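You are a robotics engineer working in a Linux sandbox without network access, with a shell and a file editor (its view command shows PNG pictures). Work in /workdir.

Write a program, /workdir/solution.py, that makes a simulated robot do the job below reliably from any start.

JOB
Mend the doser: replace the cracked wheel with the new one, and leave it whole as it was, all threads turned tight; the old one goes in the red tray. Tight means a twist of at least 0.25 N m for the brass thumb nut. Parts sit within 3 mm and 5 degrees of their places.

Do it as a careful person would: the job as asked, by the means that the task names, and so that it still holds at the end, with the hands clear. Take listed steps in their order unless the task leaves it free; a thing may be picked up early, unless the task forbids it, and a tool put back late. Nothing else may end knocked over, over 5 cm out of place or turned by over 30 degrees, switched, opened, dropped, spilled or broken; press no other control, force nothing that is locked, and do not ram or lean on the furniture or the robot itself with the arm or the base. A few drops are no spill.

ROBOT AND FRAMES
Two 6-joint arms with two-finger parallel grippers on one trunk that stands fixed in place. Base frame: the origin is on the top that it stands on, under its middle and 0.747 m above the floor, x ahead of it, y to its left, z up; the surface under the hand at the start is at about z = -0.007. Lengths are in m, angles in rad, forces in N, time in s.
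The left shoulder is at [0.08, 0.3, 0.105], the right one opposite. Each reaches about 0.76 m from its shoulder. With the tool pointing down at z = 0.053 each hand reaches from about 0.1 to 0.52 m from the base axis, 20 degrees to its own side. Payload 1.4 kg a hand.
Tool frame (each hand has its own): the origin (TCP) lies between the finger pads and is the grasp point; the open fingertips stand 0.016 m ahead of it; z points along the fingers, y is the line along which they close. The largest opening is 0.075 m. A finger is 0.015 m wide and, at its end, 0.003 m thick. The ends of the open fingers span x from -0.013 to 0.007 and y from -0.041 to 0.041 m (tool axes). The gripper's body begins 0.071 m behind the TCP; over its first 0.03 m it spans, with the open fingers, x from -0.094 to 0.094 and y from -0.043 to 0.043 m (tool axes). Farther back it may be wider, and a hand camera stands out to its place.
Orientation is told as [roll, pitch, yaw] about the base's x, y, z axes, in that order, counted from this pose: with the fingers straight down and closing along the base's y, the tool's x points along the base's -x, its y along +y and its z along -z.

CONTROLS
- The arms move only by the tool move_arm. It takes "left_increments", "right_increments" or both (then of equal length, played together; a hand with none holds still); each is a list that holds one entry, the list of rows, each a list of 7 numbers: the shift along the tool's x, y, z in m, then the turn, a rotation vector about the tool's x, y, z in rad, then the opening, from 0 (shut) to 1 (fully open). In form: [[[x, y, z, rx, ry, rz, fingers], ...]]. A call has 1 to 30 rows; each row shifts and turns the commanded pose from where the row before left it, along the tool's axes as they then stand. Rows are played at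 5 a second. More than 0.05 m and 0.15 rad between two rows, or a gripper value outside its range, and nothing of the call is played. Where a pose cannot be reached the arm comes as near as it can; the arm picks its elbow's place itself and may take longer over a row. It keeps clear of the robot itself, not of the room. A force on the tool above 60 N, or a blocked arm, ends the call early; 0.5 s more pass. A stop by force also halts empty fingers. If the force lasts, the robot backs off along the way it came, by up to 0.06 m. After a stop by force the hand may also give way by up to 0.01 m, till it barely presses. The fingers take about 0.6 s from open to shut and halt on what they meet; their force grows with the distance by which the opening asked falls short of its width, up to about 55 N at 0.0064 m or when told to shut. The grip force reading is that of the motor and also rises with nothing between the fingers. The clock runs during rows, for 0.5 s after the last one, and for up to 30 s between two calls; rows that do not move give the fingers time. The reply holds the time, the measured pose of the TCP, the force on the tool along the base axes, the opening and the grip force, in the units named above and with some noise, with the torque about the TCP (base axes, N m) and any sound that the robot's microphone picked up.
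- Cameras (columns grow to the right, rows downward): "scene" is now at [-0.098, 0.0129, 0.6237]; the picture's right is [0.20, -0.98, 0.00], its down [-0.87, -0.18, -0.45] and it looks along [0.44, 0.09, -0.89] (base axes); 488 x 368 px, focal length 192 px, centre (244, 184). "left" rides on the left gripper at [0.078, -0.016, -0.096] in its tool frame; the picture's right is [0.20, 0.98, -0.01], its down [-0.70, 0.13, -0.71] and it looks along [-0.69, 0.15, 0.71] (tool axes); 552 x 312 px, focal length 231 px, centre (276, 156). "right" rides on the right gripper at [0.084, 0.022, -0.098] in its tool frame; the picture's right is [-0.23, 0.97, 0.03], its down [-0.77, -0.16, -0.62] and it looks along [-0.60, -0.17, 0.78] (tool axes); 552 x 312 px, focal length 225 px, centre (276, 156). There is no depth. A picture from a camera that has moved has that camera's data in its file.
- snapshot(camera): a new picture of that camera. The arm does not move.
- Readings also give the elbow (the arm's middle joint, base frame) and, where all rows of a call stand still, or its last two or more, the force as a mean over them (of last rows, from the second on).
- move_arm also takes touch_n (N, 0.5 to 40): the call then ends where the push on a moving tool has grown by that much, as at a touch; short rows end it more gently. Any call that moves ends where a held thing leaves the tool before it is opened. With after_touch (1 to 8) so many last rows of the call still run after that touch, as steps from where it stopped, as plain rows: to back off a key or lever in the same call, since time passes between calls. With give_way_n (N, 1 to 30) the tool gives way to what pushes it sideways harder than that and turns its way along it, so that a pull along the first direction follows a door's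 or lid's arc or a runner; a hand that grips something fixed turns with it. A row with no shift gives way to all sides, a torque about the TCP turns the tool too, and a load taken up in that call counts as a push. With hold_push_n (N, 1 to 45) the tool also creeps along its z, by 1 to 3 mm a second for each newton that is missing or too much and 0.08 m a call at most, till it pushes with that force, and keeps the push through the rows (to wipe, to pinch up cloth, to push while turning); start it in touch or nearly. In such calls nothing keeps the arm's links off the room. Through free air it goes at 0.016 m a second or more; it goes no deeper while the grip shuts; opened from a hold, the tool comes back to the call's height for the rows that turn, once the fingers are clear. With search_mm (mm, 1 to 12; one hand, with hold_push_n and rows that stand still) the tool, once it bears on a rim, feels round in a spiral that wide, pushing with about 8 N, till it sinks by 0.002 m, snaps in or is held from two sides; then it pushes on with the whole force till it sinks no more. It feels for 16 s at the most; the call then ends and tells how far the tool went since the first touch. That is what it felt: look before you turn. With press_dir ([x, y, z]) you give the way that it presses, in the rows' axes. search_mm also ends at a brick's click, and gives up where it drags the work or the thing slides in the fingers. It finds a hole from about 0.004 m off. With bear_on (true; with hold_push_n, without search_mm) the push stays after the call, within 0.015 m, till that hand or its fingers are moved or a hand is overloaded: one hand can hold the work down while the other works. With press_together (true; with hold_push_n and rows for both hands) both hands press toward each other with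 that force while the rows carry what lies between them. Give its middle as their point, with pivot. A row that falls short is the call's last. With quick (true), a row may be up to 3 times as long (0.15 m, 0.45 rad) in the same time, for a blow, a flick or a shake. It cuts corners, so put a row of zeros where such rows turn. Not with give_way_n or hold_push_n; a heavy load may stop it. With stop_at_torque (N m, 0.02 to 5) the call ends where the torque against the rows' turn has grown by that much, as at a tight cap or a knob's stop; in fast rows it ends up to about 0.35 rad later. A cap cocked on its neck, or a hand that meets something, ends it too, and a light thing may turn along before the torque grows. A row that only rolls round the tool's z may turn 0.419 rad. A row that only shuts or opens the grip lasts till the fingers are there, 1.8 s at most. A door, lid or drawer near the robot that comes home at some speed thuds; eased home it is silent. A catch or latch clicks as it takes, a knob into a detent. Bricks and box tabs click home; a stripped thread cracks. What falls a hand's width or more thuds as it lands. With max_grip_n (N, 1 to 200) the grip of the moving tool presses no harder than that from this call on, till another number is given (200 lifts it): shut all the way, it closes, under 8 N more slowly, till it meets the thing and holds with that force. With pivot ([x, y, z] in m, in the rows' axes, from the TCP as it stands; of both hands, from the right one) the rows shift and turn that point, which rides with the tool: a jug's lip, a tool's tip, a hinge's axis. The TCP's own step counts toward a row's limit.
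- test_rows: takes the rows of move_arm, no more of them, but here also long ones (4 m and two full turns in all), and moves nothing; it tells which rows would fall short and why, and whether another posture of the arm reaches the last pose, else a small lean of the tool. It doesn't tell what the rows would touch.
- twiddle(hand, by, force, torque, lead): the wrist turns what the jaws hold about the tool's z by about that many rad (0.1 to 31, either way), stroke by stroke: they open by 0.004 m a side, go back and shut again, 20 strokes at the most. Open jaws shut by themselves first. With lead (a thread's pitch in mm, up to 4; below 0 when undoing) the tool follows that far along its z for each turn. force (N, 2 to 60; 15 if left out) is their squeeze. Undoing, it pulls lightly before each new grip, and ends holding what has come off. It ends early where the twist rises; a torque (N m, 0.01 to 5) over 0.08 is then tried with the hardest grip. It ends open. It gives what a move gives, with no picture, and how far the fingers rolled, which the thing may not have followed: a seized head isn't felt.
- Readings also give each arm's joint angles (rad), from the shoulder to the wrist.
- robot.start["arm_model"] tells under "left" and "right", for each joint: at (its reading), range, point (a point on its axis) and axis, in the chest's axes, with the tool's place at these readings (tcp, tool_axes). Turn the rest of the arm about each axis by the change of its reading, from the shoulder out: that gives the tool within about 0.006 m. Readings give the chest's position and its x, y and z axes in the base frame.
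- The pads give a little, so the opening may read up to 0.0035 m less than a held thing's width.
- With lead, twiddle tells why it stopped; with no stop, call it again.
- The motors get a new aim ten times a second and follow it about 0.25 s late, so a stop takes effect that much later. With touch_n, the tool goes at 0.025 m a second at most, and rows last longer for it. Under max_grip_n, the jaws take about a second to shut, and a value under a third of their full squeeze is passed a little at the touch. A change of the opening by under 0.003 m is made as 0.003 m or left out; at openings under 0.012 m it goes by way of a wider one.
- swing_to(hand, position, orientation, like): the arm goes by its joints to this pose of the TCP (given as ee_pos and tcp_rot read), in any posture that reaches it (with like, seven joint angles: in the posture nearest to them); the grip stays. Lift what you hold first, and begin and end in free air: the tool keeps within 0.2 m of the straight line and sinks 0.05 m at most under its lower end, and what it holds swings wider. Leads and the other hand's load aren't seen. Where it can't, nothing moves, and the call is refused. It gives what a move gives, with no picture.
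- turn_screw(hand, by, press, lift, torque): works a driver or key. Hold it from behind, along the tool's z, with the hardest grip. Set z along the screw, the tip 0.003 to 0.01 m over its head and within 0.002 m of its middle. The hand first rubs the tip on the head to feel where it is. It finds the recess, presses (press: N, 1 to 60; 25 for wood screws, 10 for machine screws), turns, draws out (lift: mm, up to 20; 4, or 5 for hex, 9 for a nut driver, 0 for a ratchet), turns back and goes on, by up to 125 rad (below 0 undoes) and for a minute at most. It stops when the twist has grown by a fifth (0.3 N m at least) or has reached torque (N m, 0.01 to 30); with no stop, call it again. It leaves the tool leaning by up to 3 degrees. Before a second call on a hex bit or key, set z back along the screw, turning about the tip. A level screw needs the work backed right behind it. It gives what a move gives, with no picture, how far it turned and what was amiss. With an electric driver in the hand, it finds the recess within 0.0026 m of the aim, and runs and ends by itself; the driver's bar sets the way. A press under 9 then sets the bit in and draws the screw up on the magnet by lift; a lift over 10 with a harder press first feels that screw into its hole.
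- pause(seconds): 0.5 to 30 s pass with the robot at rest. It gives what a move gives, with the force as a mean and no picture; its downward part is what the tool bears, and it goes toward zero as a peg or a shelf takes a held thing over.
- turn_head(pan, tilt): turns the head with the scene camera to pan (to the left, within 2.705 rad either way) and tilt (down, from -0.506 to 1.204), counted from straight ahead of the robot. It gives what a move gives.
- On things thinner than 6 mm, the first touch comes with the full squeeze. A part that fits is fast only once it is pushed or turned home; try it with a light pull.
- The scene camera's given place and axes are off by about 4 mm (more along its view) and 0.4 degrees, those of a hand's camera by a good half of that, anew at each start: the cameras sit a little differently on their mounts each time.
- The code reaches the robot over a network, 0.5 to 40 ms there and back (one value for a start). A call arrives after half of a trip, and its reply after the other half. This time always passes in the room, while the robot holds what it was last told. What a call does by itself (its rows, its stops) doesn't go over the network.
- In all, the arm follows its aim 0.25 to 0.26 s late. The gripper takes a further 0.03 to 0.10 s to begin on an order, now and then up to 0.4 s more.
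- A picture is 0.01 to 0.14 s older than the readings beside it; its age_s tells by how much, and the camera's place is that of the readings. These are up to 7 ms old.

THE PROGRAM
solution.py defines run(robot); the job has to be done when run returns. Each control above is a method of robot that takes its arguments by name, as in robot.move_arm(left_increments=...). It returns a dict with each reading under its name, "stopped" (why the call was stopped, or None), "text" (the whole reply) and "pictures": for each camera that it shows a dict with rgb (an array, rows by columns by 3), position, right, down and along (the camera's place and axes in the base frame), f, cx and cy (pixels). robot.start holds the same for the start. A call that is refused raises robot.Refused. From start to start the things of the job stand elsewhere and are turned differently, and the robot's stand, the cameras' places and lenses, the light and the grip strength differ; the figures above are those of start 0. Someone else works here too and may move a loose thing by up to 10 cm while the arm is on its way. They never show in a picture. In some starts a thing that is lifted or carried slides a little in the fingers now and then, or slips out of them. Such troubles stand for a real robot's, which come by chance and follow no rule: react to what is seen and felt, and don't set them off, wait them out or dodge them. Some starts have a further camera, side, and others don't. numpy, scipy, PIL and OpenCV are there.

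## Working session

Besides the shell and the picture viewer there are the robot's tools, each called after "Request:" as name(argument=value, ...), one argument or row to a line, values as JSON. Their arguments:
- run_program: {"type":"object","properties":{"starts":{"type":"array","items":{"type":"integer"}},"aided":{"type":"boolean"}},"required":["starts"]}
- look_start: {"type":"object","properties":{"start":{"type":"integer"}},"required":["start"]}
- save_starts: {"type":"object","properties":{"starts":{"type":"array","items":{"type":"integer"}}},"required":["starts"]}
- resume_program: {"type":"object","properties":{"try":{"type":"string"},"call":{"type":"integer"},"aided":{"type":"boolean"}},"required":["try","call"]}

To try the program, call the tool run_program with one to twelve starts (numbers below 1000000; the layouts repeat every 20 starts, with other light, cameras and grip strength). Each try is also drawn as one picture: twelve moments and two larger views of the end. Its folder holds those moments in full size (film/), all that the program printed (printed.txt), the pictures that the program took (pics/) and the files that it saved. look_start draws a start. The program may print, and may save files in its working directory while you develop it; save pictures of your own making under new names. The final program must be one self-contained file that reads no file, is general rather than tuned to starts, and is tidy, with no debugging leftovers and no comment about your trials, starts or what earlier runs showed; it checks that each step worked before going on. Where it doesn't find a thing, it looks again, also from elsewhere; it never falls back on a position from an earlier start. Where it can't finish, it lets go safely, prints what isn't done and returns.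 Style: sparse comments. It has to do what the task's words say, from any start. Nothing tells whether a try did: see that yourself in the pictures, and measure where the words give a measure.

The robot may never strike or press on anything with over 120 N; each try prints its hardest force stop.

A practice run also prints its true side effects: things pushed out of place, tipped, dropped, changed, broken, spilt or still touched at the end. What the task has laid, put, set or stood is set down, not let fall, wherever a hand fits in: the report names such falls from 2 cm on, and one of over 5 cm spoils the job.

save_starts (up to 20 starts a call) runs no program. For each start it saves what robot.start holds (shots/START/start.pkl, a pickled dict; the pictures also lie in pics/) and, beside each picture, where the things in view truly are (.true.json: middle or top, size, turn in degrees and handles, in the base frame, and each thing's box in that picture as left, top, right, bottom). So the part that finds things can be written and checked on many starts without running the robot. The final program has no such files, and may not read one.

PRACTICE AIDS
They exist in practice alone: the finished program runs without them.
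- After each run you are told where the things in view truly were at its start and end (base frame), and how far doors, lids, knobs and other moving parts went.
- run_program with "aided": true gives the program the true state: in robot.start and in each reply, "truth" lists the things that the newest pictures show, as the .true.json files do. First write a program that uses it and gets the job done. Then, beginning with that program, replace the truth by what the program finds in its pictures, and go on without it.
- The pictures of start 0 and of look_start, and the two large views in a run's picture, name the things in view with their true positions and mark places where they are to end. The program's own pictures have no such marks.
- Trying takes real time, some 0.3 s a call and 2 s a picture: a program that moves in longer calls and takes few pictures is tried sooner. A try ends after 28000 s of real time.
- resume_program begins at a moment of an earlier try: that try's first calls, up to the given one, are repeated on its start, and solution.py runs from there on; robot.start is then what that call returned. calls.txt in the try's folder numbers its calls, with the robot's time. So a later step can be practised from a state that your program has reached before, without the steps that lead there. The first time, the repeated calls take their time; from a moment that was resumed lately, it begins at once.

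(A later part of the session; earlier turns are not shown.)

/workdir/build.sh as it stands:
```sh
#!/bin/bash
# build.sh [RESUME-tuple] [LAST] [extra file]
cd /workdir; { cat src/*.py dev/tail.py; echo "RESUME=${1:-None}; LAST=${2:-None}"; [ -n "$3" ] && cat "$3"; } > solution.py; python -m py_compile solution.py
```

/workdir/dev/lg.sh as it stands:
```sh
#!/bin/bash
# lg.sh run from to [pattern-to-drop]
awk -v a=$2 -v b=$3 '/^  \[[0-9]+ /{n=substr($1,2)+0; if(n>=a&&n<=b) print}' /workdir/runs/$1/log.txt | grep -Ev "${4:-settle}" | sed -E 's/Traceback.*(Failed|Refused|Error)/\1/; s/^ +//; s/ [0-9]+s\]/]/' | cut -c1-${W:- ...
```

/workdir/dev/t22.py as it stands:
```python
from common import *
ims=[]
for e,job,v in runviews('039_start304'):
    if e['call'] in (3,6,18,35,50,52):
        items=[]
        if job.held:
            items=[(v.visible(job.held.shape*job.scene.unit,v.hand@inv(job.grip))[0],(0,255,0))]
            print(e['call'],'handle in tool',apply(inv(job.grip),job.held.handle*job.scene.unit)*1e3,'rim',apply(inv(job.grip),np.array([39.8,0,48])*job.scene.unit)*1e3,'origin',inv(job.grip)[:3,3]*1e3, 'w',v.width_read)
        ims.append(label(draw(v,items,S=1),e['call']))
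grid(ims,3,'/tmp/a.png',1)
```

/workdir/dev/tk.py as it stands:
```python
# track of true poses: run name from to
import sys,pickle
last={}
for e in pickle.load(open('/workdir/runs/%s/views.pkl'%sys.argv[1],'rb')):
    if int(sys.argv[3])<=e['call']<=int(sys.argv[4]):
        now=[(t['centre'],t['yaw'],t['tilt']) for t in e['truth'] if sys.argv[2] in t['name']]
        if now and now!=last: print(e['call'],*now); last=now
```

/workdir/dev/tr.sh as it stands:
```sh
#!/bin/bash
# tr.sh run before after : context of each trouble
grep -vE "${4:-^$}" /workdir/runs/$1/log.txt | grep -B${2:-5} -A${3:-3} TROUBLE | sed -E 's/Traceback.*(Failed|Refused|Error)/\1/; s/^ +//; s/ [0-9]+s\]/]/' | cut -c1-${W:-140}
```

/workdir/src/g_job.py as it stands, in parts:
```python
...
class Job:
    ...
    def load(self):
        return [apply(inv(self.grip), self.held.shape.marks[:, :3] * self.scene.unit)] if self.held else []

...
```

```bash
cd /workdir/dev && grep -E "^\s+\[(4[2-9]|5[0-9]|9[6-9]|1[0-3][0-9]) " ../runs/041_start304/log.txt | grep -v held | cut -c1-120; export OMP_NUM_THREADS=1; sed -i "s/039_start304/041_start304/; s/(3,6,18,35,50,52)/(40,48,53,104,108,137)/" t22.py; sed -i 's/draw(v,items,S=1)/draw(v,[],S=2)[:420,250:850]/' t22.py; python t22.py >/dev/null
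```

```text
  [42 536s] doser None -
  [42 536s] over [ -0.7 2.3 -15.7 4.5 2.5 -0.4]
  [43 537s] settle [-2.2 -0. 2.4 -0.9 4.1 3.2]
  [44 538s] settle [ 1.1 -0.2 -0.2 -6.1 -2.7 -7.9]
  [45 539s] settle [-1.7 0.5 0.6 -1.4 4.6 1.2]
  [46 539s] settle [ 1.4 -0.8 1.3 -3.3 -3.5 -3.9]
  [47 540s] settle [-0.1 -0.2 -0.1 -0.9 -0. 6.7]
  [48 540s] doser 0.49/166/2.3 [ 0.8 0.8 -1.6 3.3 -1.3 0.3]
  [48 540s] over [ 0.5 0.2 -1.8 2.9 -1.1 6.2]
  [49 542s] lower [ 1. -1.7 24.7 -10.1 -8. -2.1] F[ 5.1 -3.2 7. ] T[-24. 55. 0.] w36.1
  [50 543s] lower [ 0.9 -1.7 24.7 -14.2 -12.8 -4.5] F[ 4.7 -3. 9.9] T[-19. 61. 1.] w36.1
  [51 545s] lower [ 0.1 -1.9 24.6 -22.7 -18. -5. ] F[ 5.4 -2.1 10.8] T[-23. 80. -1.] w36.1
  [53 546s] doser 0.53/163/1.3 [ 0.6 -1.1 -0.3 -1. -1.3 -2.8]
  [53 546s] over [ 2.3 -1.4 1.2 0.8 -8.3 -0.5]
  [54 547s] settle [-1.3 0.7 0.2 -1. 3.7 -3.2]
  [55 548s] settle [-0.3 -0.1 0.5 -3.6 -1.4 1.1]
  [56 548s] doser 0.52/162/0.7 [-0.4 -0.1 0.2 -0.2 0.8 -2.7]
  [56 548s] over [-1.1 0.8 0.8 -3. 1.4 0.7]
  [57 549s] settle [-0.5 -0.6 0.3 -0.1 0.6 0.6]
  [58 550s] settle [ 0.2 0.4 -1.3 -0.2 0.8 -5.5]
  [59 550s] doser 0.47/166/1.8 [ 0.8 -0.1 -1.1 2.5 -2.5 3.8]
  [59 550s] over [ 1.3 0.3 -2.6 3.1 -2.7 1.4]
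  [96 588s] lower [ 0.4 -1. 23.6 -12.8 -8.3 -0.7] F[ 7. -3.1 12.2] T[-25. 86. 6.] w36.1
  [98 590s] settle [-1.1 -0.4 0.5 -4.6 4.4 2.6]
  [99 591s] settle [ 1. 0.2 0.2 1.2 -4.9 2.6]
  [100 592s] lower [ 0.1 -1. 23.5 -6.7 -1.5 -3.3] F[ 4.7 -3.3 6.6] T[-12. 47. 3.] w36.1
  [101 594s] lower [ 0.1 -0.8 23.8 -8.2 -6.4 -3. ] F[ 3.9 -1.6 7.1] T[-23. 46. 0.] w36.1
  [102 596s] lower [ -0.2 -1.1 23.6 -12.1 -7.7 -3. ] F[ 5.6 -2.4 11.8] T[-12. 68. 0.] w36.1
  [104 597s] doser None -
  [104 597s] over [-0.7 0.9 -3.3 -0.1 -5.6 -1.9]
  [105 598s] settle [-1.5 -0.1 1.6 -8.9 -0.8 -0.1]
  [106 598s] settle [-0.9 0.9 0.5 0.1 -0.4 -0.1]
  [107 599s] settle [ 0.4 -0. 0.3 -0.4 -1.2 -0.1]
  [108 599s] doser None -
  [108 599s] over [ 0.5 0. 0.3 -1.4 -0.8 -0.3]
  [109 600s] settle [-0.4 -0.6 -2.7 0.4 1.7 1.3]
  [110 601s] settle [-0.6 0.7 -0.8 2.2 4.3 -1. ]
  [111 602s] lower [ 1. -0.9 23. -5.1 -8.6 -0.1] F[ 3.5 -1.9 5. ] T[-9. 34. 9.] w36.1
  [112 604s] lower [ 1. -1. 23. -7.2 -11.6 1.6] F[ 3.7 -1.5 7.7] T[-20. 51. 2.] w36.1
  [113 606s] lower [ 0.6 -1. 23.2 -19.1 -22.6 -6. ] F[ 4.1 -2.9 11.9] T[ 7. 57. 4.] w36.1
  [115 608s] settle [-0.8 0.4 0.2 4.3 1.4 -0.8]
  [116 609s] lower [ 1.5 -0.9 23.1 -12.3 -15.1 -2.9] F[ 5.9 -3.3 5.8] T[-18. 47. 6.] w36.1
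  [117 611s] lower [ 1.4 -1. 23. -13.7 -16.4 -3.9] F[3.3 0.2 7.5] T[-24. 54. -6.] w36.1
  [118 613s] lower [ 1.1 -0.9 23.1 -17.7 -21.3 -1.8] F[ 4.8 -1.3 9.6] T[-25. 65. -5.] w36.1
  [120 614s] settle [-1.3 0.6 0.3 2.4 3.2 -1. ]
  [121 615s] settle [ 0.2 -0.4 0.2 -1.6 -2.8 -1. ]
  [122 616s] lower [ 0.8 -0.8 23.2 -10.1 -14.5 -0.7] F[ 4.6 -2.2 4. ] T[-11. 33. 7.] w36.1
  [123 618s] lower [ 0.9 -0.8 22.8 -10.4 -15. -0.5] F[ 4.8 -2.3 9.6] T[-23. 65. 1.] w36.1
  [124 620s] lower [ 0.7 -1. 22.8 -16.4 -21.3 -0.6] F[ 6.2 -2. 12.1] T[-29. 88. 9.] w36.1
  [126 622s] settle [-0.4 2. 1. 2.5 3.6 -4. ]
  [127 622s] settle [ 0.6 1.1 -0.6 1.2 2.8 -0.7]
  [128 623s] settle [ 1.6 -1.1 -0.3 -4.8 -5.9 4.3]
  [129 624s] settle [-1.3 1.3 -1.2 4.3 7.3 -2.4]
  [130 625s] lower [ 1. -0.8 18. -2.9 -5.3 -1.5] F[ 1.5 -1.3 0.5] T[ 1. -3. 3.] w36.1
  [131 627s] lower [ 0.9 -0.7 8.1 -2.7 -5.1 -1.8] F[-0.1 0.5 0.3] T[-3. -6. 4.] w36.1
  [132 628s] lower [ 1.2 -0.9 0.8 -3.8 -6.6 0.8] F[ 1.9 -1.7 1.6] T[10. 18. 3.] w36.1
  [133 630s] lower [ 1.4 -1.1 0.7 -4.3 -7.4 1.4] F[ 2.7 -2.5 4.8] T[ 9. 33. 11.] w36.1
  [134 631s] lower [ 1.4 -1.1 0.7 -4.5 -7.7 0.8] F[ 3.9 -3.7 5.3] T[20. 40. 17.] w36.1
  [137 634s] off seat 0.59/317/1.3 0.70/162/0.6 [-0.1 -0.1 -0.1 5.7 -5.9 10.3] 1.0
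  [137 634s] EXC Traceback (most recent call last): File "solution.py", line 1778, in run try: _run(Spy(robot)) ~~~~^^^^
```

View /tmp/a.png

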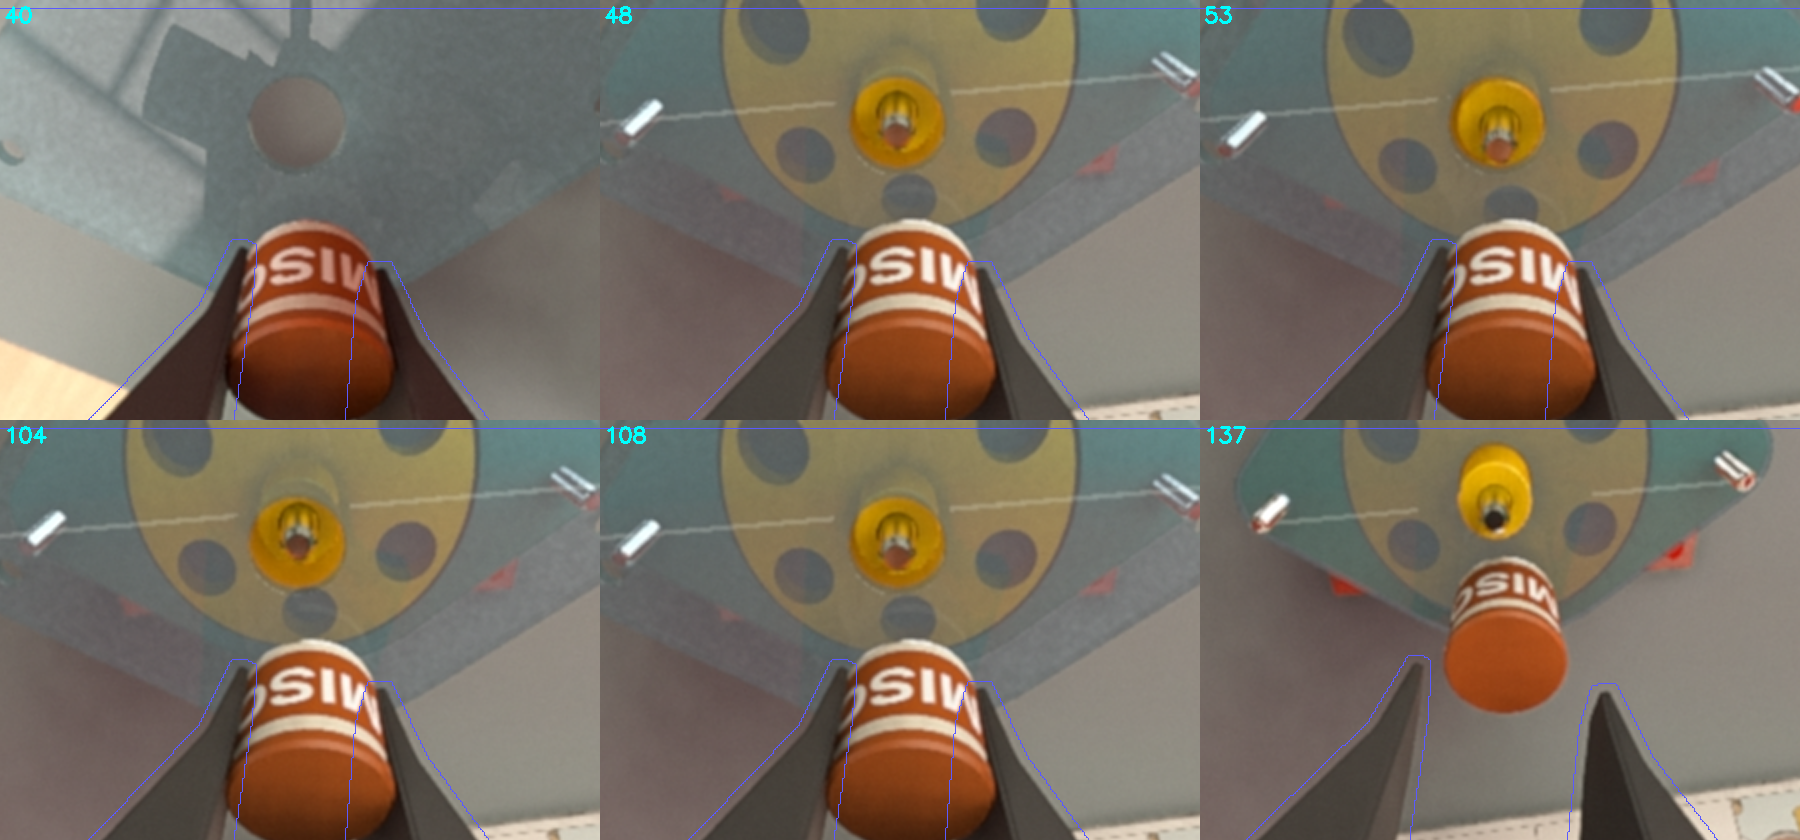

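```bash
cd /workdir && ./build.sh && cp -r src dev/src_042 && cat dev/sm.py dev/ev.py | head -60
```

```text
# per-step summary of a run's log
import sys,re,glob
for run in [r for a in sys.argv[1:] for r in sorted(glob.glob('/workdir/runs/'+a))]:
    L=open(run+'/log.txt').read().split('=== step'); out=[]
    for s in L[1:]:
        n=lambda k:len(re.findall(r'\] '+k,s)); k=int(s.split()[0])
        if k in(1,2): out.append('un%d'%n('pulled'))
        if k in(7,8):
            low=re.findall(r'lower \[\s*\S+ \S+ (\S+)',s); tw=re.findall(r'twist (\S+)',s)
            out.append('sc%d(low %s over%d tw %s)'%(n('turned'),low[-1] if low else '-',n('over'),' '.join('%.0f'%(float(t)/10) for t in tw)))
        if k in(5,6,9): out.append('over%d/low%d'%(n('over'),n('lower')))
    print(run[14:],' '.join(out))
# troubles and last words of runs
import sys,glob,re
for run in [r for a in sys.argv[1:] for r in sorted(glob.glob('/workdir/runs/'+a))]:
    L=open(run+'/log.txt').read()
    print(run[14:], 'cost',' '.join(re.findall(r'\] cost (\S+)',L)), '| seat',' '.join(re.findall(r'off seat \S+ (\S+?)/',L)),'| lying',' '.join(re.findall(r'lying (\S+?)/',L)),'| push',' '.join(re.findall(r'pushed (\S+)',L)[-1:]),'snap' if 'snap' in L else 'NOSNAP')
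```

Request:
run_program(
  starts=[304,312,313,314,315,316,317,318,319,301,303,305],
  aided=true,
)

```text
start 304: the program ran to its end; ended at 788 s after 565 calls; force stops 0; side effects: none; picture: runs/042_start304/film.png
truly, at the start (base frame, m): new wheel middle [0.092, 0.093, 0.016], turned -44.0 degrees; doser cover middle [0.299, 0.166, 0.092], turned -132.0 degrees; brass thumb nut middle [0.348, 0.221, 0.078], turned -132.0 degrees; brass thumb nut middle [0.249, 0.111, 0.078], turned -132.0 degrees; black doser knob middle [0.299, 0.166, 0.098], turned -132.0 degrees; cracked wheel middle [0.299, 0.166, 0.07], turned -132.0 degrees; red tray top [0.478, 0.385, 0.004], turned -121.0 degrees; red tray middle [0.478, 0.385, 0.012], turned -121.0 degrees; leaflet middle [0.604, -0.018, 0.13], turned -124.0 degrees
truly, at the end (base frame, m): new wheel middle [0.299, 0.166, 0.07], turned -72.0 degrees; doser cover middle [0.299, 0.166, 0.092], turned -132.0 degrees; brass thumb nut middle [0.348, 0.221, 0.078], turned 52.0 degrees; brass thumb nut middle [0.249, 0.111, 0.078], turned 158.0 degrees; black doser knob middle [0.299, 0.166, 0.098], turned -131.0 degrees; cracked wheel middle [0.473, 0.385, 0.02], turned -11.0 degrees; red tray top [0.478, 0.385, 0.004], turned -121.0 degrees; red tray middle [0.478, 0.385, 0.012], turned -121.0 degrees
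Trouble: the left arm was stopped: stopped in row 4 (left hand): the held thing left the tool; the commanded pose is now the measured one.
The doser is mended.
calls 565 pics 66 clock 788.1 real 1201

start 312: the program ran to its end; ended at 770 s after 586 calls; force stops 0; side effects: none; picture: runs/042_start312/film.png
truly, at the start (base frame, m): new wheel middle [0.116, -0.113, 0.011], turned 164.0 degrees; doser cover middle [0.38, 0.162, 0.089], turned -141.0 degrees; brass thumb nut middle [0.438, 0.211, 0.075], turned -141.0 degrees; black doser knob middle [0.379, 0.163, 0.096], turned -141.0 degrees; cracked wheel middle [0.379, 0.163, 0.067], turned -141.0 degrees; red tray top [0.564, 0.38, -0.001], turned -146.0 degrees; red tray middle [0.564, 0.38, 0.007], turned -146.0 degrees; leaflet middle [0.647, -0.019, 0.119], turned -138.0 degrees
truly, at the end (base frame, m): new wheel middle [0.38, 0.162, 0.067], turned -141.0 degrees; doser cover middle [0.381, 0.162, 0.089], turned -141.0 degrees; brass thumb nut middle [0.438, 0.211, 0.075], turned -96.0 degrees; brass thumb nut middle [0.32, 0.114, 0.075], turned 124.0 degrees; black doser knob middle [0.379, 0.163, 0.096], turned -141.0 degrees; cracked wheel middle [0.564, 0.381, 0.015], turned -96.0 degrees; red tray top [0.564, 0.38, -0.001], turned -146.0 degrees; red tray middle [0.564, 0.38, 0.007], turned -146.0 degrees; sealed noodle cup middle [-0.014, -0.639, 0.305], turned -138.0 degrees
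The doser is mended.
calls 586 pics 66 clock 770.1 real 1186

start 313: the program ran to its end; ended at 811 s after 582 calls; force stops 0; side effects: none; picture: runs/042_start313/film.png
truly, at the start (base frame, m): doser cover middle [0.321, 0.164, 0.089], turned -138.0 degrees; brass thumb nut middle [0.377, 0.215, 0.075], turned -138.0 degrees; cracked wheel middle [0.32, 0.164, 0.066], turned -138.0 degrees; red tray middle [0.519, 0.382, 0.008], turned -147.0 degrees; leaflet middle [0.602, -0.018, 0.128], turned -123.0 degrees
truly, at the end (base frame, m): new wheel middle [0.321, 0.164, 0.066], turned -18.0 degrees; doser cover middle [0.321, 0.164, 0.089], turned -138.0 degrees; brass thumb nut middle [0.377, 0.215, 0.075], turned -145.0 degrees; brass thumb nut middle [0.264, 0.114, 0.075], turned 118.0 degrees; black doser knob middle [0.32, 0.164, 0.095], turned -138.0 degrees; cracked wheel middle [0.521, 0.382, 0.015], turned -77.0 degrees; red tray middle [0.519, 0.382, 0.008], turned -147.0 degrees
The doser is mended.
calls 582 pics 60 clock 811.5 real 1194

start 314: the program ran to its end; ended at 787 s after 578 calls; force stops 0; side effects: none; picture: runs/042_start314/film.png
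truly, at the start (base frame, m): doser cover middle [0.3, 0.135, 0.097], turned -137.0 degrees; brass thumb nut middle [0.358, 0.189, 0.082], turned -137.0 degrees; red tray top [0.469, 0.368, 0.003], turned -135.0 degrees; red tray middle [0.469, 0.368, 0.011], turned -135.0 degrees; leaflet middle [0.563, -0.063, 0.122], turned -141.0 degrees
truly, at the end (base frame, m): new wheel middle [0.3, 0.135, 0.073], turned 43.0 degrees; doser cover middle [0.301, 0.135, 0.097], turned -137.0 degrees; brass thumb nut middle [0.358, 0.189, 0.082], turned -141.0 degrees; brass thumb nut middle [0.242, 0.081, 0.082], turned -93.0 degrees; black doser knob middle [0.3, 0.135, 0.104], turned -139.0 degrees; red tray top [0.469, 0.368, 0.003], turned -135.0 degrees; red tray middle [0.469, 0.368, 0.011], turned -135.0 degrees; leaflet middle [0.563, -0.063, 0.122], turned -141.0 degrees
The doser is mended.
calls 578 pics 64 clock 787.0 real 1204

start 315: the program ran to its end; ended at 883 s after 655 calls; force stops 0; side effects: none; picture: runs/042_start315/film.png
truly, at the start (base frame, m): new wheel middle [0.175, -0.033, 0.013], turned -115.0 degrees; doser cover middle [0.306, 0.103, 0.089], turned -137.0 degrees; brass thumb nut middle [0.36, 0.155, 0.075], turned -137.0 degrees; brass thumb nut middle [0.251, 0.053, 0.075], turned -137.0 degrees; black doser knob middle [0.306, 0.104, 0.095], turned -137.0 degrees; cracked wheel middle [0.306, 0.104, 0.067], turned -137.0 degrees; red tray top [0.48, 0.292, 0.001], turned -147.0 degrees; red tray middle [0.48, 0.292, 0.009], turned -147.0 degrees; leaflet middle [0.559, -0.068, 0.132], turned -130.0 degrees
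truly, at the end (base frame, m): new wheel middle [0.305, 0.104, 0.067], turned -77.0 degrees; doser cover middle [0.306, 0.103, 0.089], turned -137.0 degrees; brass thumb nut middle [0.36, 0.155, 0.075], turned 121.0 degrees; brass thumb nut middle [0.251, 0.053, 0.075], turned 118.0 degrees; black doser knob middle [0.306, 0.104, 0.095], turned -140.0 degrees; cracked wheel middle [0.479, 0.291, 0.017], turned -117.0 degrees; red tray top [0.48, 0.292, 0.001], turned -147.0 degrees; red tray middle [0.48, 0.292, 0.009], turned -147.0 degrees; leaflet middle [0.559, -0.068, 0.132], turned -130.0 degrees
The doser is mended.
calls 655 pics 65 clock 883.1 real 1240

start 316: the program ran to its end; ended at 753 s after 536 calls; force stops 0; side effects: none; picture: runs/042_start316/film.png
truly, at the start (base frame, m): new wheel middle [0.193, 0.055, 0.013], turned 22.0 degrees; doser cover middle [0.343, 0.206, 0.09], turned -128.0 degrees; brass thumb nut middle [0.39, 0.265, 0.076], turned -128.0 degrees; brass thumb nut middle [0.296, 0.146, 0.076], turned -128.0 degrees; black doser knob middle [0.343, 0.206, 0.097], turned -128.0 degrees; cracked wheel middle [0.343, 0.206, 0.068], turned -128.0 degrees; red tray top [0.492, 0.425, 0.001], turned -129.0 degrees; red tray middle [0.492, 0.425, 0.009], turned -129.0 degrees; leaflet middle [0.539, 0.03, 0.126], turned -149.0 degrees
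truly, at the end (base frame, m): new wheel middle [0.343, 0.206, 0.068], turned 52.0 degrees; doser cover middle [0.344, 0.206, 0.09], turned -128.0 degrees; brass thumb nut middle [0.39, 0.265, 0.076], turned 93.0 degrees; brass thumb nut middle [0.296, 0.146, 0.076], turned 131.0 degrees; black doser knob middle [0.343, 0.206, 0.097], turned -129.0 degrees; cracked wheel middle [0.49, 0.427, 0.017], turned 1.0 degrees; red tray top [0.492, 0.425, 0.001], turned -129.0 degrees; red tray middle [0.492, 0.425, 0.009], turned -129.0 degrees
The doser is mended.
calls 536 pics 60 clock 752.9 real 1112

start 317: the program ran to its end; ended at 743 s after 546 calls; force stops 0; side effects: none; picture: runs/042_start317/film.png
truly, at the start (base frame, m): new wheel middle [0.395, -0.307, 0.009], turned -93.0 degrees; doser cover middle [0.281, -0.098, 0.089], turned -85.0 degrees; brass thumb nut middle [0.274, -0.02, 0.074], turned -85.0 degrees; brass thumb nut middle [0.288, -0.176, 0.074], turned -85.0 degrees; black doser knob middle [0.281, -0.098, 0.095], turned -85.0 degrees; cracked wheel middle [0.281, -0.098, 0.066], turned -85.0 degrees; red tray top [0.248, 0.187, -0.003], turned -80.0 degrees; red tray middle [0.248, 0.187, 0.005], turned -80.0 degrees; leaflet middle [0.573, -0.066, 0.121], turned -76.0 degrees
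truly, at the end (base frame, m): new wheel middle [0.281, -0.098, 0.066], turned -85.0 degrees; doser cover middle [0.281, -0.097, 0.089], turned -85.0 degrees; brass thumb nut middle [0.274, -0.02, 0.074], turned -81.0 degrees; brass thumb nut middle [0.288, -0.176, 0.074], turned 150.0 degrees; black doser knob middle [0.281, -0.098, 0.095], turned -85.0 degrees; cracked wheel middle [0.248, 0.191, 0.013], turned -69.0 degrees; red tray top [0.248, 0.187, -0.003], turned -80.0 degrees; red tray middle [0.248, 0.187, 0.005], turned -80.0 degrees
The doser is mended.
calls 546 pics 62 clock 742.6 real 1097

start 318: the program ran to its end; ended at 732 s after 535 calls; force stops 0; side effects: none; picture: runs/042_start318/film.png
truly, at the start (base frame, m): new wheel middle [0.306, -0.392, 0.007], turned 127.0 degrees; doser cover middle [0.292, -0.09, 0.087], turned -83.0 degrees; brass thumb nut middle [0.282, -0.012, 0.072], turned -83.0 degrees; brass thumb nut middle [0.301, -0.167, 0.072], turned -83.0 degrees; black doser knob middle [0.292, -0.09, 0.093], turned -83.0 degrees; cracked wheel middle [0.292, -0.09, 0.063], turned -83.0 degrees; red tray top [0.22, 0.18, -0.006], turned -76.0 degrees; red tray middle [0.22, 0.18, 0.003], turned -76.0 degrees; leaflet middle [0.574, -0.125, 0.125], turned -83.0 degrees
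truly, at the end (base frame, m): new wheel middle [0.292, -0.089, 0.063], turned 157.0 degrees; doser cover middle [0.292, -0.089, 0.087], turned -83.0 degrees; brass thumb nut middle [0.282, -0.012, 0.072], turned -81.0 degrees; brass thumb nut middle [0.301, -0.167, 0.072], turned -36.0 degrees; black doser knob middle [0.292, -0.09, 0.093], turned -81.0 degrees; cracked wheel middle [0.219, 0.18, 0.011], turned -67.0 degrees; red tray top [0.22, 0.18, -0.006], turned -76.0 degrees; red tray middle [0.22, 0.18, 0.003], turned -76.0 degrees
The doser is mended.
calls 535 pics 60 clock 732.2 real 1163

start 319: the program ran to its end; ended at 678 s after 479 calls; force stops 0; side effects: none; picture: runs/042_start319/film.png
truly, at the start (base frame, m): new wheel middle [0.339, -0.438, 0.007], turned -7.0 degrees; doser cover middle [0.341, -0.097, 0.087], turned -84.0 degrees; brass thumb nut middle [0.349, -0.175, 0.073], turned -84.0 degrees; cracked wheel middle [0.341, -0.097, 0.064], turned -84.0 degrees; red tray middle [0.298, 0.19, 0.003], turned -67.0 degrees; leaflet middle [0.612, -0.082, 0.119], turned -66.0 degrees
truly, at the end (base frame, m): brass thumb nut middle [0.333, -0.019, 0.073], turned 169.0 degrees; cracked wheel middle [0.299, 0.194, 0.011], turned -56.0 degrees; red tray top [0.298, 0.19, -0.006], turned -67.0 degrees; red tray middle [0.298, 0.19, 0.003], turned -67.0 degrees
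The doser is mended.
calls 479 pics 58 clock 677.5 real 1020

start 301: the program ran to its end; ended at 864 s after 660 calls; force stops 0; side effects: none; picture: runs/042_start301/film.png
truly, at the start (base frame, m): new wheel middle [0.37, -0.314, 0.01], turned 57.0 degrees; doser cover middle [0.313, -0.056, 0.086], turned -84.0 degrees; brass thumb nut middle [0.304, 0.018, 0.072], turned -84.0 degrees; brass thumb nut middle [0.321, -0.13, 0.072], turned -84.0 degrees; black doser knob middle [0.313, -0.056, 0.092], turned -84.0 degrees; cracked wheel middle [0.313, -0.056, 0.064], turned -84.0 degrees; red tray top [0.255, 0.205, -0.002], turned -92.0 degrees; red tray middle [0.255, 0.205, 0.007], turned -92.0 degrees; leaflet middle [0.609, 0.066, 0.134], turned -69.0 degrees
truly, at the end (base frame, m): new wheel middle [0.313, -0.056, 0.064], turned 97.0 degrees; doser cover middle [0.313, -0.055, 0.086], turned -83.0 degrees; brass thumb nut middle [0.304, 0.018, 0.072], turned 100.0 degrees; brass thumb nut middle [0.321, -0.13, 0.072], turned 175.0 degrees; black doser knob middle [0.313, -0.056, 0.092], turned -83.0 degrees; cracked wheel middle [0.256, 0.207, 0.014], turned -42.0 degrees; red tray top [0.255, 0.205, -0.002], turned -92.0 degrees; red tray middle [0.255, 0.205, 0.007], turned -92.0 degrees
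The doser is mended.
calls 660 pics 66 clock 864.2 real 1304

start 303: the program ran to its end; ended at 852 s after 582 calls; force stops 0; side effects: none; picture: runs/042_start303/film.png
truly, at the start (base frame, m): new wheel middle [0.148, 0.011, 0.008], turned 130.0 degrees; doser cover middle [0.199, 0.229, 0.087], turned -97.0 degrees; cracked wheel middle [0.198, 0.229, 0.064], turned -97.0 degrees; red tray top [0.232, 0.502, -0.005], turned -96.0 degrees; leaflet middle [0.481, 0.301, 0.131], turned -111.0 degrees; red tray middle [0.232, 0.502, 0.003], turned -96.0 degrees; sealed noodle cup middle [0.471, -0.622, 0.301], turned -95.0 degrees
truly, at the end (base frame, m): new wheel middle [0.198, 0.229, 0.064], turned -157.0 degrees; doser cover middle [0.199, 0.229, 0.087], turned -97.0 degrees; brass thumb nut middle [0.207, 0.306, 0.073], turned 162.0 degrees; brass thumb nut middle [0.189, 0.151, 0.073], turned -91.0 degrees; black doser knob middle [0.198, 0.229, 0.094], turned -97.0 degrees; cracked wheel middle [0.235, 0.499, 0.012], turned -55.0 degrees; red tray top [0.231, 0.508, -0.005], turned -95.0 degrees; red tray middle [0.231, 0.508, 0.003], turned -95.0 degrees; leaflet middle [0.481, 0.301, 0.131], turned -111.0 degrees; sealed noodle cup middle [0.471, -0.622, 0.301], turned -95.0 degrees; sealed noodle cup middle [0.451, -0.788, 0.301], turned -95.0 degrees
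The doser is mended.
calls 582 pics 59 clock 852.4 real 1296

start 305: the program ran to its end; ended at 719 s after 518 calls; force stops 0; side effects: none; picture: runs/042_start305/film.png
truly, at the start (base frame, m): new wheel middle [0.353, -0.131, 0.014], turned 57.0 degrees; doser cover middle [0.31, -0.322, 0.091], turned 142.0 degrees; brass thumb nut middle [0.37, -0.369, 0.077], turned 142.0 degrees; black doser knob middle [0.31, -0.322, 0.097], turned 142.0 degrees; cracked wheel middle [0.31, -0.322, 0.069], turned 142.0 degrees; red tray top [0.569, -0.465, 0.002], turned 137.0 degrees; red tray middle [0.569, -0.465, 0.01], turned 137.0 degrees; leaflet middle [0.209, -0.623, 0.127], turned 137.0 degrees
truly, at the end (base frame, m): new wheel middle [0.31, -0.321, 0.069], turned 82.0 degrees; doser cover middle [0.309, -0.322, 0.091], turned 142.0 degrees; brass thumb nut middle [0.251, -0.275, 0.077], turned 145.0 degrees; black doser knob middle [0.31, -0.322, 0.097], turned 140.0 degrees; cracked wheel middle [0.569, -0.466, 0.018], turned -94.0 degrees; red tray top [0.569, -0.465, 0.002], turned 137.0 degrees; leaflet middle [0.209, -0.623, 0.127], turned 137.0 degrees; red tray middle [0.569, -0.465, 0.01], turned 137.0 degrees
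The doser is mended.
calls 518 pics 62 clock 719.0 real 1098
```

```bash
cd /workdir/dev && python sm.py '042*' | cut -c1-210; python ev.py '042*' | cut -c1-200; python tk.py 042_start303 tray 0 999 | cut -c1-100; ./tr.sh 042_start304 3 16 | cut -c1-140; grep -E "held" ../runs/042_start304/log.txt | cut -c1-100
```

```text
042_start301 un11 un11 over4/low18 over6/low8 sc12(low 4.8 over2 tw 18 22 31 36 29 21 22 34 40 49 50) sc12(low 5.3 over3 tw 26 20 15 21 24 33 35 43 45 52) over4/low5
042_start303 un12 un12 over2/low7 over2/low6 sc12(low 6.2 over4 tw 25 18 22 37 45 49) sc12(low 5.8 over2 tw 19 31 48 48) over2/low6
042_start304 un10 un10 over2/low6 over2/low3 sc10(low 5. over4 tw 27 29 32 41 47 56) sc10(low 5.1 over2 tw 45 27 36 35 28 32 40 46 57) over2/low6
042_start305 un10 un10 over2/low6 over2/low4 sc10(low 4.7 over3 tw 22 28 31 37 57) sc10(low 4.6 over4 tw 31 40 45 49) over3/low5
042_start312 un9 un9 over2/low6 over6/low15 sc9(low 4.4 over3 tw 32 32 39 40 40 55) sc9(low 4. over5 tw 30 30 29 33 52 54) over3/low6
042_start313 un12 un12 over3/low8 over2/low3 sc12(low 7. over2 tw 39 44 48 61) sc12(low 6.2 over4 tw 31 42 42 43 54) over2/low5
042_start314 un11 un11 over2/low7 over5/low7 sc11(low 5.9 over3 tw 35 35 25 13 23 34 48 49) sc11(low 5.8 over4 tw 27 33 48 49) over2/low6
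042_start315 un13 un13 over2/low6 over6/low9 sc13(low 5.6 over2 tw 5 9 5 9 2 6 9 3 6 10 1 3 6 4 7 29 35 39 51 57) sc13(low 6.6 over4 tw 20 25 36 40 47 53) over2/low6
042_start316 un11 un11 over3/low12 over2/low3 sc11(low 5.6 over2 tw 32 46 55) sc11(low 4.2 over3 tw 41 41 47 47) over3/low6
042_start317 un9 un9 over3/low7 over5/low13 sc9(low 5. over2 tw 30 45 47 58) sc9(low 5.2 over3 tw 26 26 34 39 44 42 55) over2/low6
042_start318 un10 un10 over3/low10 over3/low3 sc10(low 5.4 over3 tw 24 37 45 50) sc10(low 5.1 over2 tw 27 31 21 25 35 36 41 49 57) over2/low6
042_start319 un9 un9 over2/low6 over2/low3 sc9(low 4.4 over3 tw 42 45 54) sc9(low 5.4 over2 tw 35 47 55) over2/low6
042_start301 cost 0.4 2.0 1.4 0.7 0.6 1.8 | seat 0.79 0.64 0.81 0.72 0.60 | lying 0.88 0.65 0.78 0.80 0.68 | push 35 snap
042_start303 cost 0.0 1.5 1.1 0.8 0.7 1.7 | seat 0.85 0.62 0.82 0.80 0.65 | lying 0.92 0.52 0.79 0.80 0.63 | push 35 snap
042_start304 cost 0.1 1.6 1.4 0.8 0.7 0.5 | seat 0.80 0.65 0.79 0.84 0.65 | lying 0.86 0.72 0.81 0.80 0.66 | push 35 snap
042_start305 cost 0.3 1.3 0.8 0.7 0.7 0.5 | seat 0.84 0.76 0.80 0.83 0.78 | lying 0.88 0.14 0.75 0.82 0.93 0.76 | push 42 snap
042_start312 cost 0.7 1.3 1.0 0.9 0.6 0.5 | seat 0.88 0.73 0.79 0.83 0.71 | lying 0.87 0.79 0.87 0.91 0.70 | push 35 snap
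042_start313 cost 0.0 1.0 0.9 0.8 0.6 0.4 | seat 0.88 0.75 0.81 0.81 0.73 | lying 0.91 0.70 0.90 0.86 0.66 | push 28 snap
042_start314 cost 0.0 1.6 1.0 0.7 0.6 0.8 | seat 0.90 0.75 0.81 0.78 0.75 | lying 0.95 0.08 0.73 0.88 0.80 0.72 | push 28 snap
042_start315 cost 0.1 1.4 1.0 0.6 0.6 0.4 | seat 0.72 0.66 0.74 0.77 0.67 | lying 0.84 0.60 0.81 0.01 0.83 0.66 | push 35 snap
042_start316 cost 0.2 1.0 1.3 0.7 0.6 0.4 | seat 0.80 0.68 0.77 0.82 0.66 | lying 0.84 0.65 0.82 0.83 0.65 | push 14 snap
042_start317 cost 0.2 1.1 1.0 0.8 0.5 1.4 | seat 0.82 0.64 0.79 0.83 0.73 | lying 0.90 0.60 0.85 0.81 0.74 | push 42 snap
042_start318 cost 0.4 1.0 1.0 0.7 0.6 1.0 | seat 0.89 0.63 0.77 0.80 0.74 | lying 0.92 0.70 0.90 0.88 0.72 | push 35 snap
042_start319 cost 0.1 1.1 0.9 0.8 0.6 0.4 | seat 0.79 0.67 0.77 0.79 0.74 | lying 0.83 0.69 0.85 0.83 0.71 | push 42 snap
4 ([0.232, 0.502, 0.003], -96.0, 0)
279 ([0.231, 0.508, 0.003], -95.0, 0)
[241] lift 20 [ 0.2 0. 35. 9.2 11.2 0.6] F[ -6.9 4.9 -33.9] T[ -2. -11. 7.] w7.8
[242] lift 25 [ 0.4 0.4 35.5 11.6 9.7 1. ] F[ -5.3 3.4 -36.9] T[ 1. -5. 7.] w7.8
[243] TEXT ['stopped in row 4 (left hand): the held thing left the tool; the commanded pose is now the measured one']
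[243] TROUBLE Failed: the left arm was stopped: stopped in row 4 (left hand): the held thing left the tool; the commanded pose is now the me
[248] spot red tray 0.67/84/3.0/t0
[250] spot new wheel 0.71/212/0.9/t0
[252] spot cover 0.73/238/1.5/t0
[254] spot left thumb nut 0.82/64/0.3/t0
[256] spot right thumb nut 0.73/63/0.5/t0
[258] spot knob 0.71/86/2.0/t0
[260] doser 0.77/253/0.8 [-0. -0.1 0.2 1.2 2.6 -1.8]
[261] settle [-0. 0.6 -1.1 4.2 4.6 0.6]
[262] closed 20.7 [ 0.3 -0.8 1.3 -4.7 -5.2 -0.6]
[263] lift 0 [-0.3 0.1 11.6 1.8 2.5 0. ] F[-0.5 0.1 -3.9] T[-1. -9. 0.] w20.7
[264] lift 0 [-0.3 -0. 22.8 1.8 2.5 0. ] F[-0.5 0.7 -2.7] T[-1. -6. -2.] w20.7
[265] lift 0 [-0.2 0.8 34. 1.8 2.5 0.8] F[-2.9 0.4 -4.4] T[-1. -8. 3.] w20.7
[266] lift 0 [-0. 0.2 46.1 0.6 0.9 -0.6] F[-2.9 1.7 -3. ] T[ 2. -4. -3.] w20.7
[267] lift 0 [-0.2 0.5 52.5 1.2 1.8 -4.2] F[-3.1 1.9 -3.1] T[ 3. -2. 2.] w20.7
[268] held - - 0.87/148/0.4 [ 0.2 -0.4 -0.2 -2.2 -0.7 3.9]
[270] spot red tray 0.86/89/2.9/t0
  [42 58s] held - - 0.74/47/1.2 [ 1.8 -1.4 -1.7 19.8 20.6 1.6]
  [44 61s] held - - 0.75/48/1.3 [ 2.4 0.2 -1.8 2.1 16.8 1.1]
  [119 170s] held - - 0.85/31/0.8 [-0.2 -0.8 -0.1 -8.6 0.7 0.1]
  [121 174s] held - - 0.96/31/0.7 [-1. 1.8 0.6 45.3 27.5 -0.2]
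  [198 284s] held - - 0.86/30/0.6 [ 0.2 0.4 0.1 -7.1 4.3 0. ]
  [200 288s] held - - 0.74/31/0.6 [ -0.1 -0.1 0.2 -22.2 35.6 0. ]
  [216 310s] held - - 0.77/141/0.6 [ 0.1 -0.3 -0. -1.9 2.4 2.3]
  [218 315s] held - - 0.66/141/0.8 [ 0.4 0.5 -0.3 0.1 -4.1 1.7]
  [243 350s] TEXT ['stopped in row 4 (left hand): the held thing left the tool; the commanded pose i
  [243 350s] TROUBLE Traceback (most recent call last): File "solution.py", line 1666, in attempt re
  [268 395s] held - - 0.87/148/0.4 [ 0.2 -0.4 -0.2 -2.2 -0.7 3.9]
  [272 402s] held - - 0.85/148/0.8 [ 0.1 0.5 -0.1 7.4 -0.5 6.7]
  [289 427s] held - - 0.90/152/0.7 [ 0.4 -0.6 -0.2 -1.6 1.9 1.7]
  [291 431s] held - - 0.88/152/0.8 [ 0. -0.7 -0.1 3.5 3.2 3. ]
  [295 434s] held - - 0.85/152/0.8 [ 0.1 -0.6 -0.1 4. 3.3 3.4]
  [310 455s] held - - 0.75/134/0.6 [-0.4 0.8 -0.3 1.7 -0.6 -3.8]
  [312 459s] held - - 0.65/135/0.7 [ 0.9 0.2 -0.3 3.1 -3.8 -1.5]
  [316 462s] held - - 0.66/135/1.0 [ 1. 0.2 -0.5 3.5 -5.9 2.4]
  [331 480s] held - - 0.94/32/0.9 [-0.8 0.9 2.1 26.4 26.7 0.1]
  [333 484s] held - - 0.89/32/0.9 [ 0. 1.5 2.1 42. 2. -0. ]
  [337 487s] held - - 0.92/32/1.0 [ 0. 1.5 2.1 41.4 2.1 0.1]
  [342 493s] held - - 0.92/32/0.8 [ 0.1 1. 1.7 37.3 1.8 -0.1]
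  [346 495s] held - - 0.93/32/1.0 [ 0. 1.6 2.2 43.2 2.2 -0. ]
  [440 624s] held - - 0.89/32/0.6 [ -0.4 -0.3 0.8 -31.8 31.4 -0.2]
  [442 627s] held - - 0.95/32/0.7 [-0.3 -0. 0.4 -3.1 51.1 -0.1]
  [446 629s] held - - 0.93/32/0.7 [-0.4 -0. 0.5 -2.9 52.2 -0.1]
  [540 760s] held - - 0.73/45/0.7 [ 1.3 0.2 -0.8 2.7 11.3 1.3]
  [542 763s] held - - 0.68/46/0.6 [ 0.8 -0.6 -0.8 15.7 15.6 0.3]
  [544 764s] held - - 0.74/45/1.1 [ 0.4 -0.2 -0.4 7.6 6.8 0.5]
```

```bash
cd /workdir/dev && ./lg.sh 042_start304 232 243 | cut -c1-120; ./lg.sh 042_start303 238 280 | cut -c1-140; python - <<'EOF'
import pickle
for e in pickle.load(open('/workdir/runs/042_start303/views.pkl','rb')):
    t=[x['centre'] for x in e['truth'] if 'tray' in x['name']]
    if t and 100<e['call']<300: print(e['call'],t)
EOF
```

```text
[233] closed 21.4 [-1.5 1.1 0.1 2.4 2.9 -0.7]
[234] lift 0 [-0.4 0.1 11.5 2.1 3.5 0. ] F[-0.1 0.6 -2.9] T[ 3. -1. -2.] w21.4
[235] lift 0 [-0. 0.4 21.5 3.1 5.2 1.7] F[ 0. -1. -1.5] T[-1. 2. 1.] w21.4
[236] lift 0 [ 0.2 -0.8 32.8 2. 3.1 0.9] F[ 1.2 1. -4.6] T[-4. -7. -7.] w7.8
[237] lift 0 [ 0.2 -0.3 33.4 8.4 13.6 0.7] F[ -4.5 2. -13.9] T[ 2. -14. 1.] w7.8
[238] lift 5 [ 0.2 -0.3 33.8 8.5 13.3 0.9] F[ -9.2 4.6 -21.2] T[ 4. -13. 5.] w7.8
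[239] lift 10 [ 0. -0.2 34.1 8. 12.5 1.1] F[ -4. 2.8 -22.3] T[ 4. -14. 5.] w7.8
[240] lift 15 [ 0.1 -0.2 34.6 8. 12.5 0.3] F[ -4.9 4.3 -29.2] T[3. 1. 5.] w7.8
[241] lift 20 [ 0.2 0. 35. 9.2 11.2 0.6] F[ -6.9 4.9 -33.9] T[ -2. -11. 7.] w7.8
[242] lift 25 [ 0.4 0.4 35.5 11.6 9.7 1. ] F[ -5.3 3.4 -36.9] T[ 1. -5. 7.] w7.8
[243] TEXT ['stopped in row 4 (left hand): the held thing left the tool; the commanded pose is now the measured one']
[243] TROUBLE Failed: the left arm was stopped: stopped in row 4 (left hand): the held thing left the tool; the commande
[238] doser 0.66/305/0.6 [-0.4 0.1 0.4 0.6 -0.1 -0.2]
[240] closed 38.1 [ 0.4 0.4 -0.7 1.9 2.7 -4.2]
[241] lift 0 [ 0.7 -0.3 9.8 0.6 2.1 0.4] F[-0.4 -0.9 -3.8] T[ -3. -10. 1.] w38.1
[242] lift 0 [ 0.6 -0.3 19.5 1.8 6.2 0.4] F[ 0.4 0.2 -4.2] T[ -8. -11. -1.] w38.1
[243] lift 0 [ 1.9 -0.1 29.8 3.2 -1.3 -1.6] F[ 0.1 0.7 -4.1] T[ -6. -11. 2.] w38.1
[244] lift 0 [ 1.2 0.1 40. 2.3 -1.4 -2. ] F[ 0.1 -1.8 -3.3] T[ 1. -12. 1.] w38.1
[245] lift 0 [ 1.5 -0.2 44.3 1.8 -2. 1.3] F[-0.4 -0.1 -4.8] T[ 0. -13. -1.] w38.1
[246] held - - 0.66/128/0.4 [-0.1 0.1 0.4 -1.5 3.7 -0.7]
[246] lay aside 0.8 0.0
[248] held - - 0.55/129/0.5 [ 0. -0. 0.3 4.5 -1.3 2.7]
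[249] lower [-1. -0.1 15.7 9.2 6.3 -0.8] F[ 3.4 -5.9 -0.6] T[-5. 7. -1.] w38.1
[250] lower [-0.1 0.4 6.6 -1.4 0.3 1.4] F[ 2.3 -6.9 2.1] T[ 0. 2. -5.] w38.1
[251] lower [-0.3 0.7 5.9 -2.3 -0.2 1.4] F[ 3.9 -7.6 6.3] T[-15. -1. 3.] w38.1
[252] lower [-0.5 0.9 5.7 -2.3 -0. 1.3] F[ 4.2 -5.9 5.7] T[-9. 17. 5.] w38.1
[252] down [-0.5 0.9 -0.3 -2.3 -0. 1.3]
[254] === step 4 discard cracked wheel
[256] doser 0.80/234/0.6 [-0.3 0.3 0.3 -0.6 1.9 -0.1]
[259] closed 21.6 [ 0.3 -0.6 -0.3 0.7 2.8 -2.1]
[260] lift 0 [-0.3 0. 12.6 -1.7 -4.1 0.7] F[-1.4 1. -3.7] T[ -6. -10. 1.] w21.6
[261] lift 0 [-0.1 0.1 23. 2.3 5.8 -4.9] F[-1.1 0.5 -4.8] T[-4. -6. 2.] w21.6
[262] lift 0 [-0.2 0.5 35.4 -1.7 -6.3 1. ] F[-0.9 -1. -3.1] T[ 0. -5. -3.] w21.6
[263] lift 0 [-0.4 0.1 47.4 1.7 2.2 -2.5] F[-2.2 0.9 -5.7] T[-3. -6. 8.] w21.6
[264] lift 0 [ 1. -0.1 56.3 1. 0.6 0.5] F[-2.1 -0.7 -3.5] T[-3. -1. -3.] w21.6
[265] held - - 0.88/149/0.8 [ 0.4 0.1 0.5 -0.8 0.1 0.2]
[267] spot red tray 0.71/95/1.8/t0
[267] cost 0.0
[269] held - - 0.90/149/1.1 [ 0.2 0.4 0.7 2.6 -3.7 -2.9]
[270] lower [ 0. 0.5 25.2 3. -0.4 -1.3] F[ 0.5 -0.1 1. ] T[-4. 1. -6.] w21.6
[271] lower [ 0.8 -0.5 14.5 -0.4 -5.1 2.9] F[-1.2 1. 1.7] T[-3. 8. -5.] w21.6
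[272] lower [ 0.3 -0.1 9. 1.6 -3. 0.6] F[-0.3 -0.1 3.3] T[-11. -12. 5.] w21.6
[273] lower [ 0.4 -1.7 7.2 -4.1 -6.8 -0.8] F[0.6 1.6 9. ] T[-10. 14. -10.] w21.0
[274] lower [ 0.1 -1.5 7.1 -3. -5. -0.7] F[-1.3 -0.4 8.6] T[-13. -14. -2.] w21.0
[275] lower [ 0.1 -1.5 6.9 -1.3 -6. -0.7] F[ 1.3 2.6 11. ] T[-26. -6. -1.] w21.0
[275] down [ 0.1 -1.5 0.9 -1.3 -6. -0.7]
[279] spot red tray 0.86/72/2.5/t0
133 [[0.232, 0.502, 0.003]]
135 [[0.232, 0.502, 0.003]]
144 [[0.232, 0.502, 0.003]]
227 [[0.232, 0.502, 0.003]]
229 [[0.232, 0.502, 0.003]]
238 [[0.232, 0.502, 0.003]]
246 [[0.232, 0.502, 0.003]]
256 [[0.232, 0.502, 0.003]]
265 [[0.232, 0.502, 0.003]]
267 [[0.232, 0.502, 0.003]]
269 [[0.232, 0.502, 0.003]]
279 [[0.231, 0.508, 0.003]]
281 [[0.231, 0.508, 0.003]]
292 [[0.231, 0.508, 0.003]]
296 [[0.231, 0.508, 0.003]]
```

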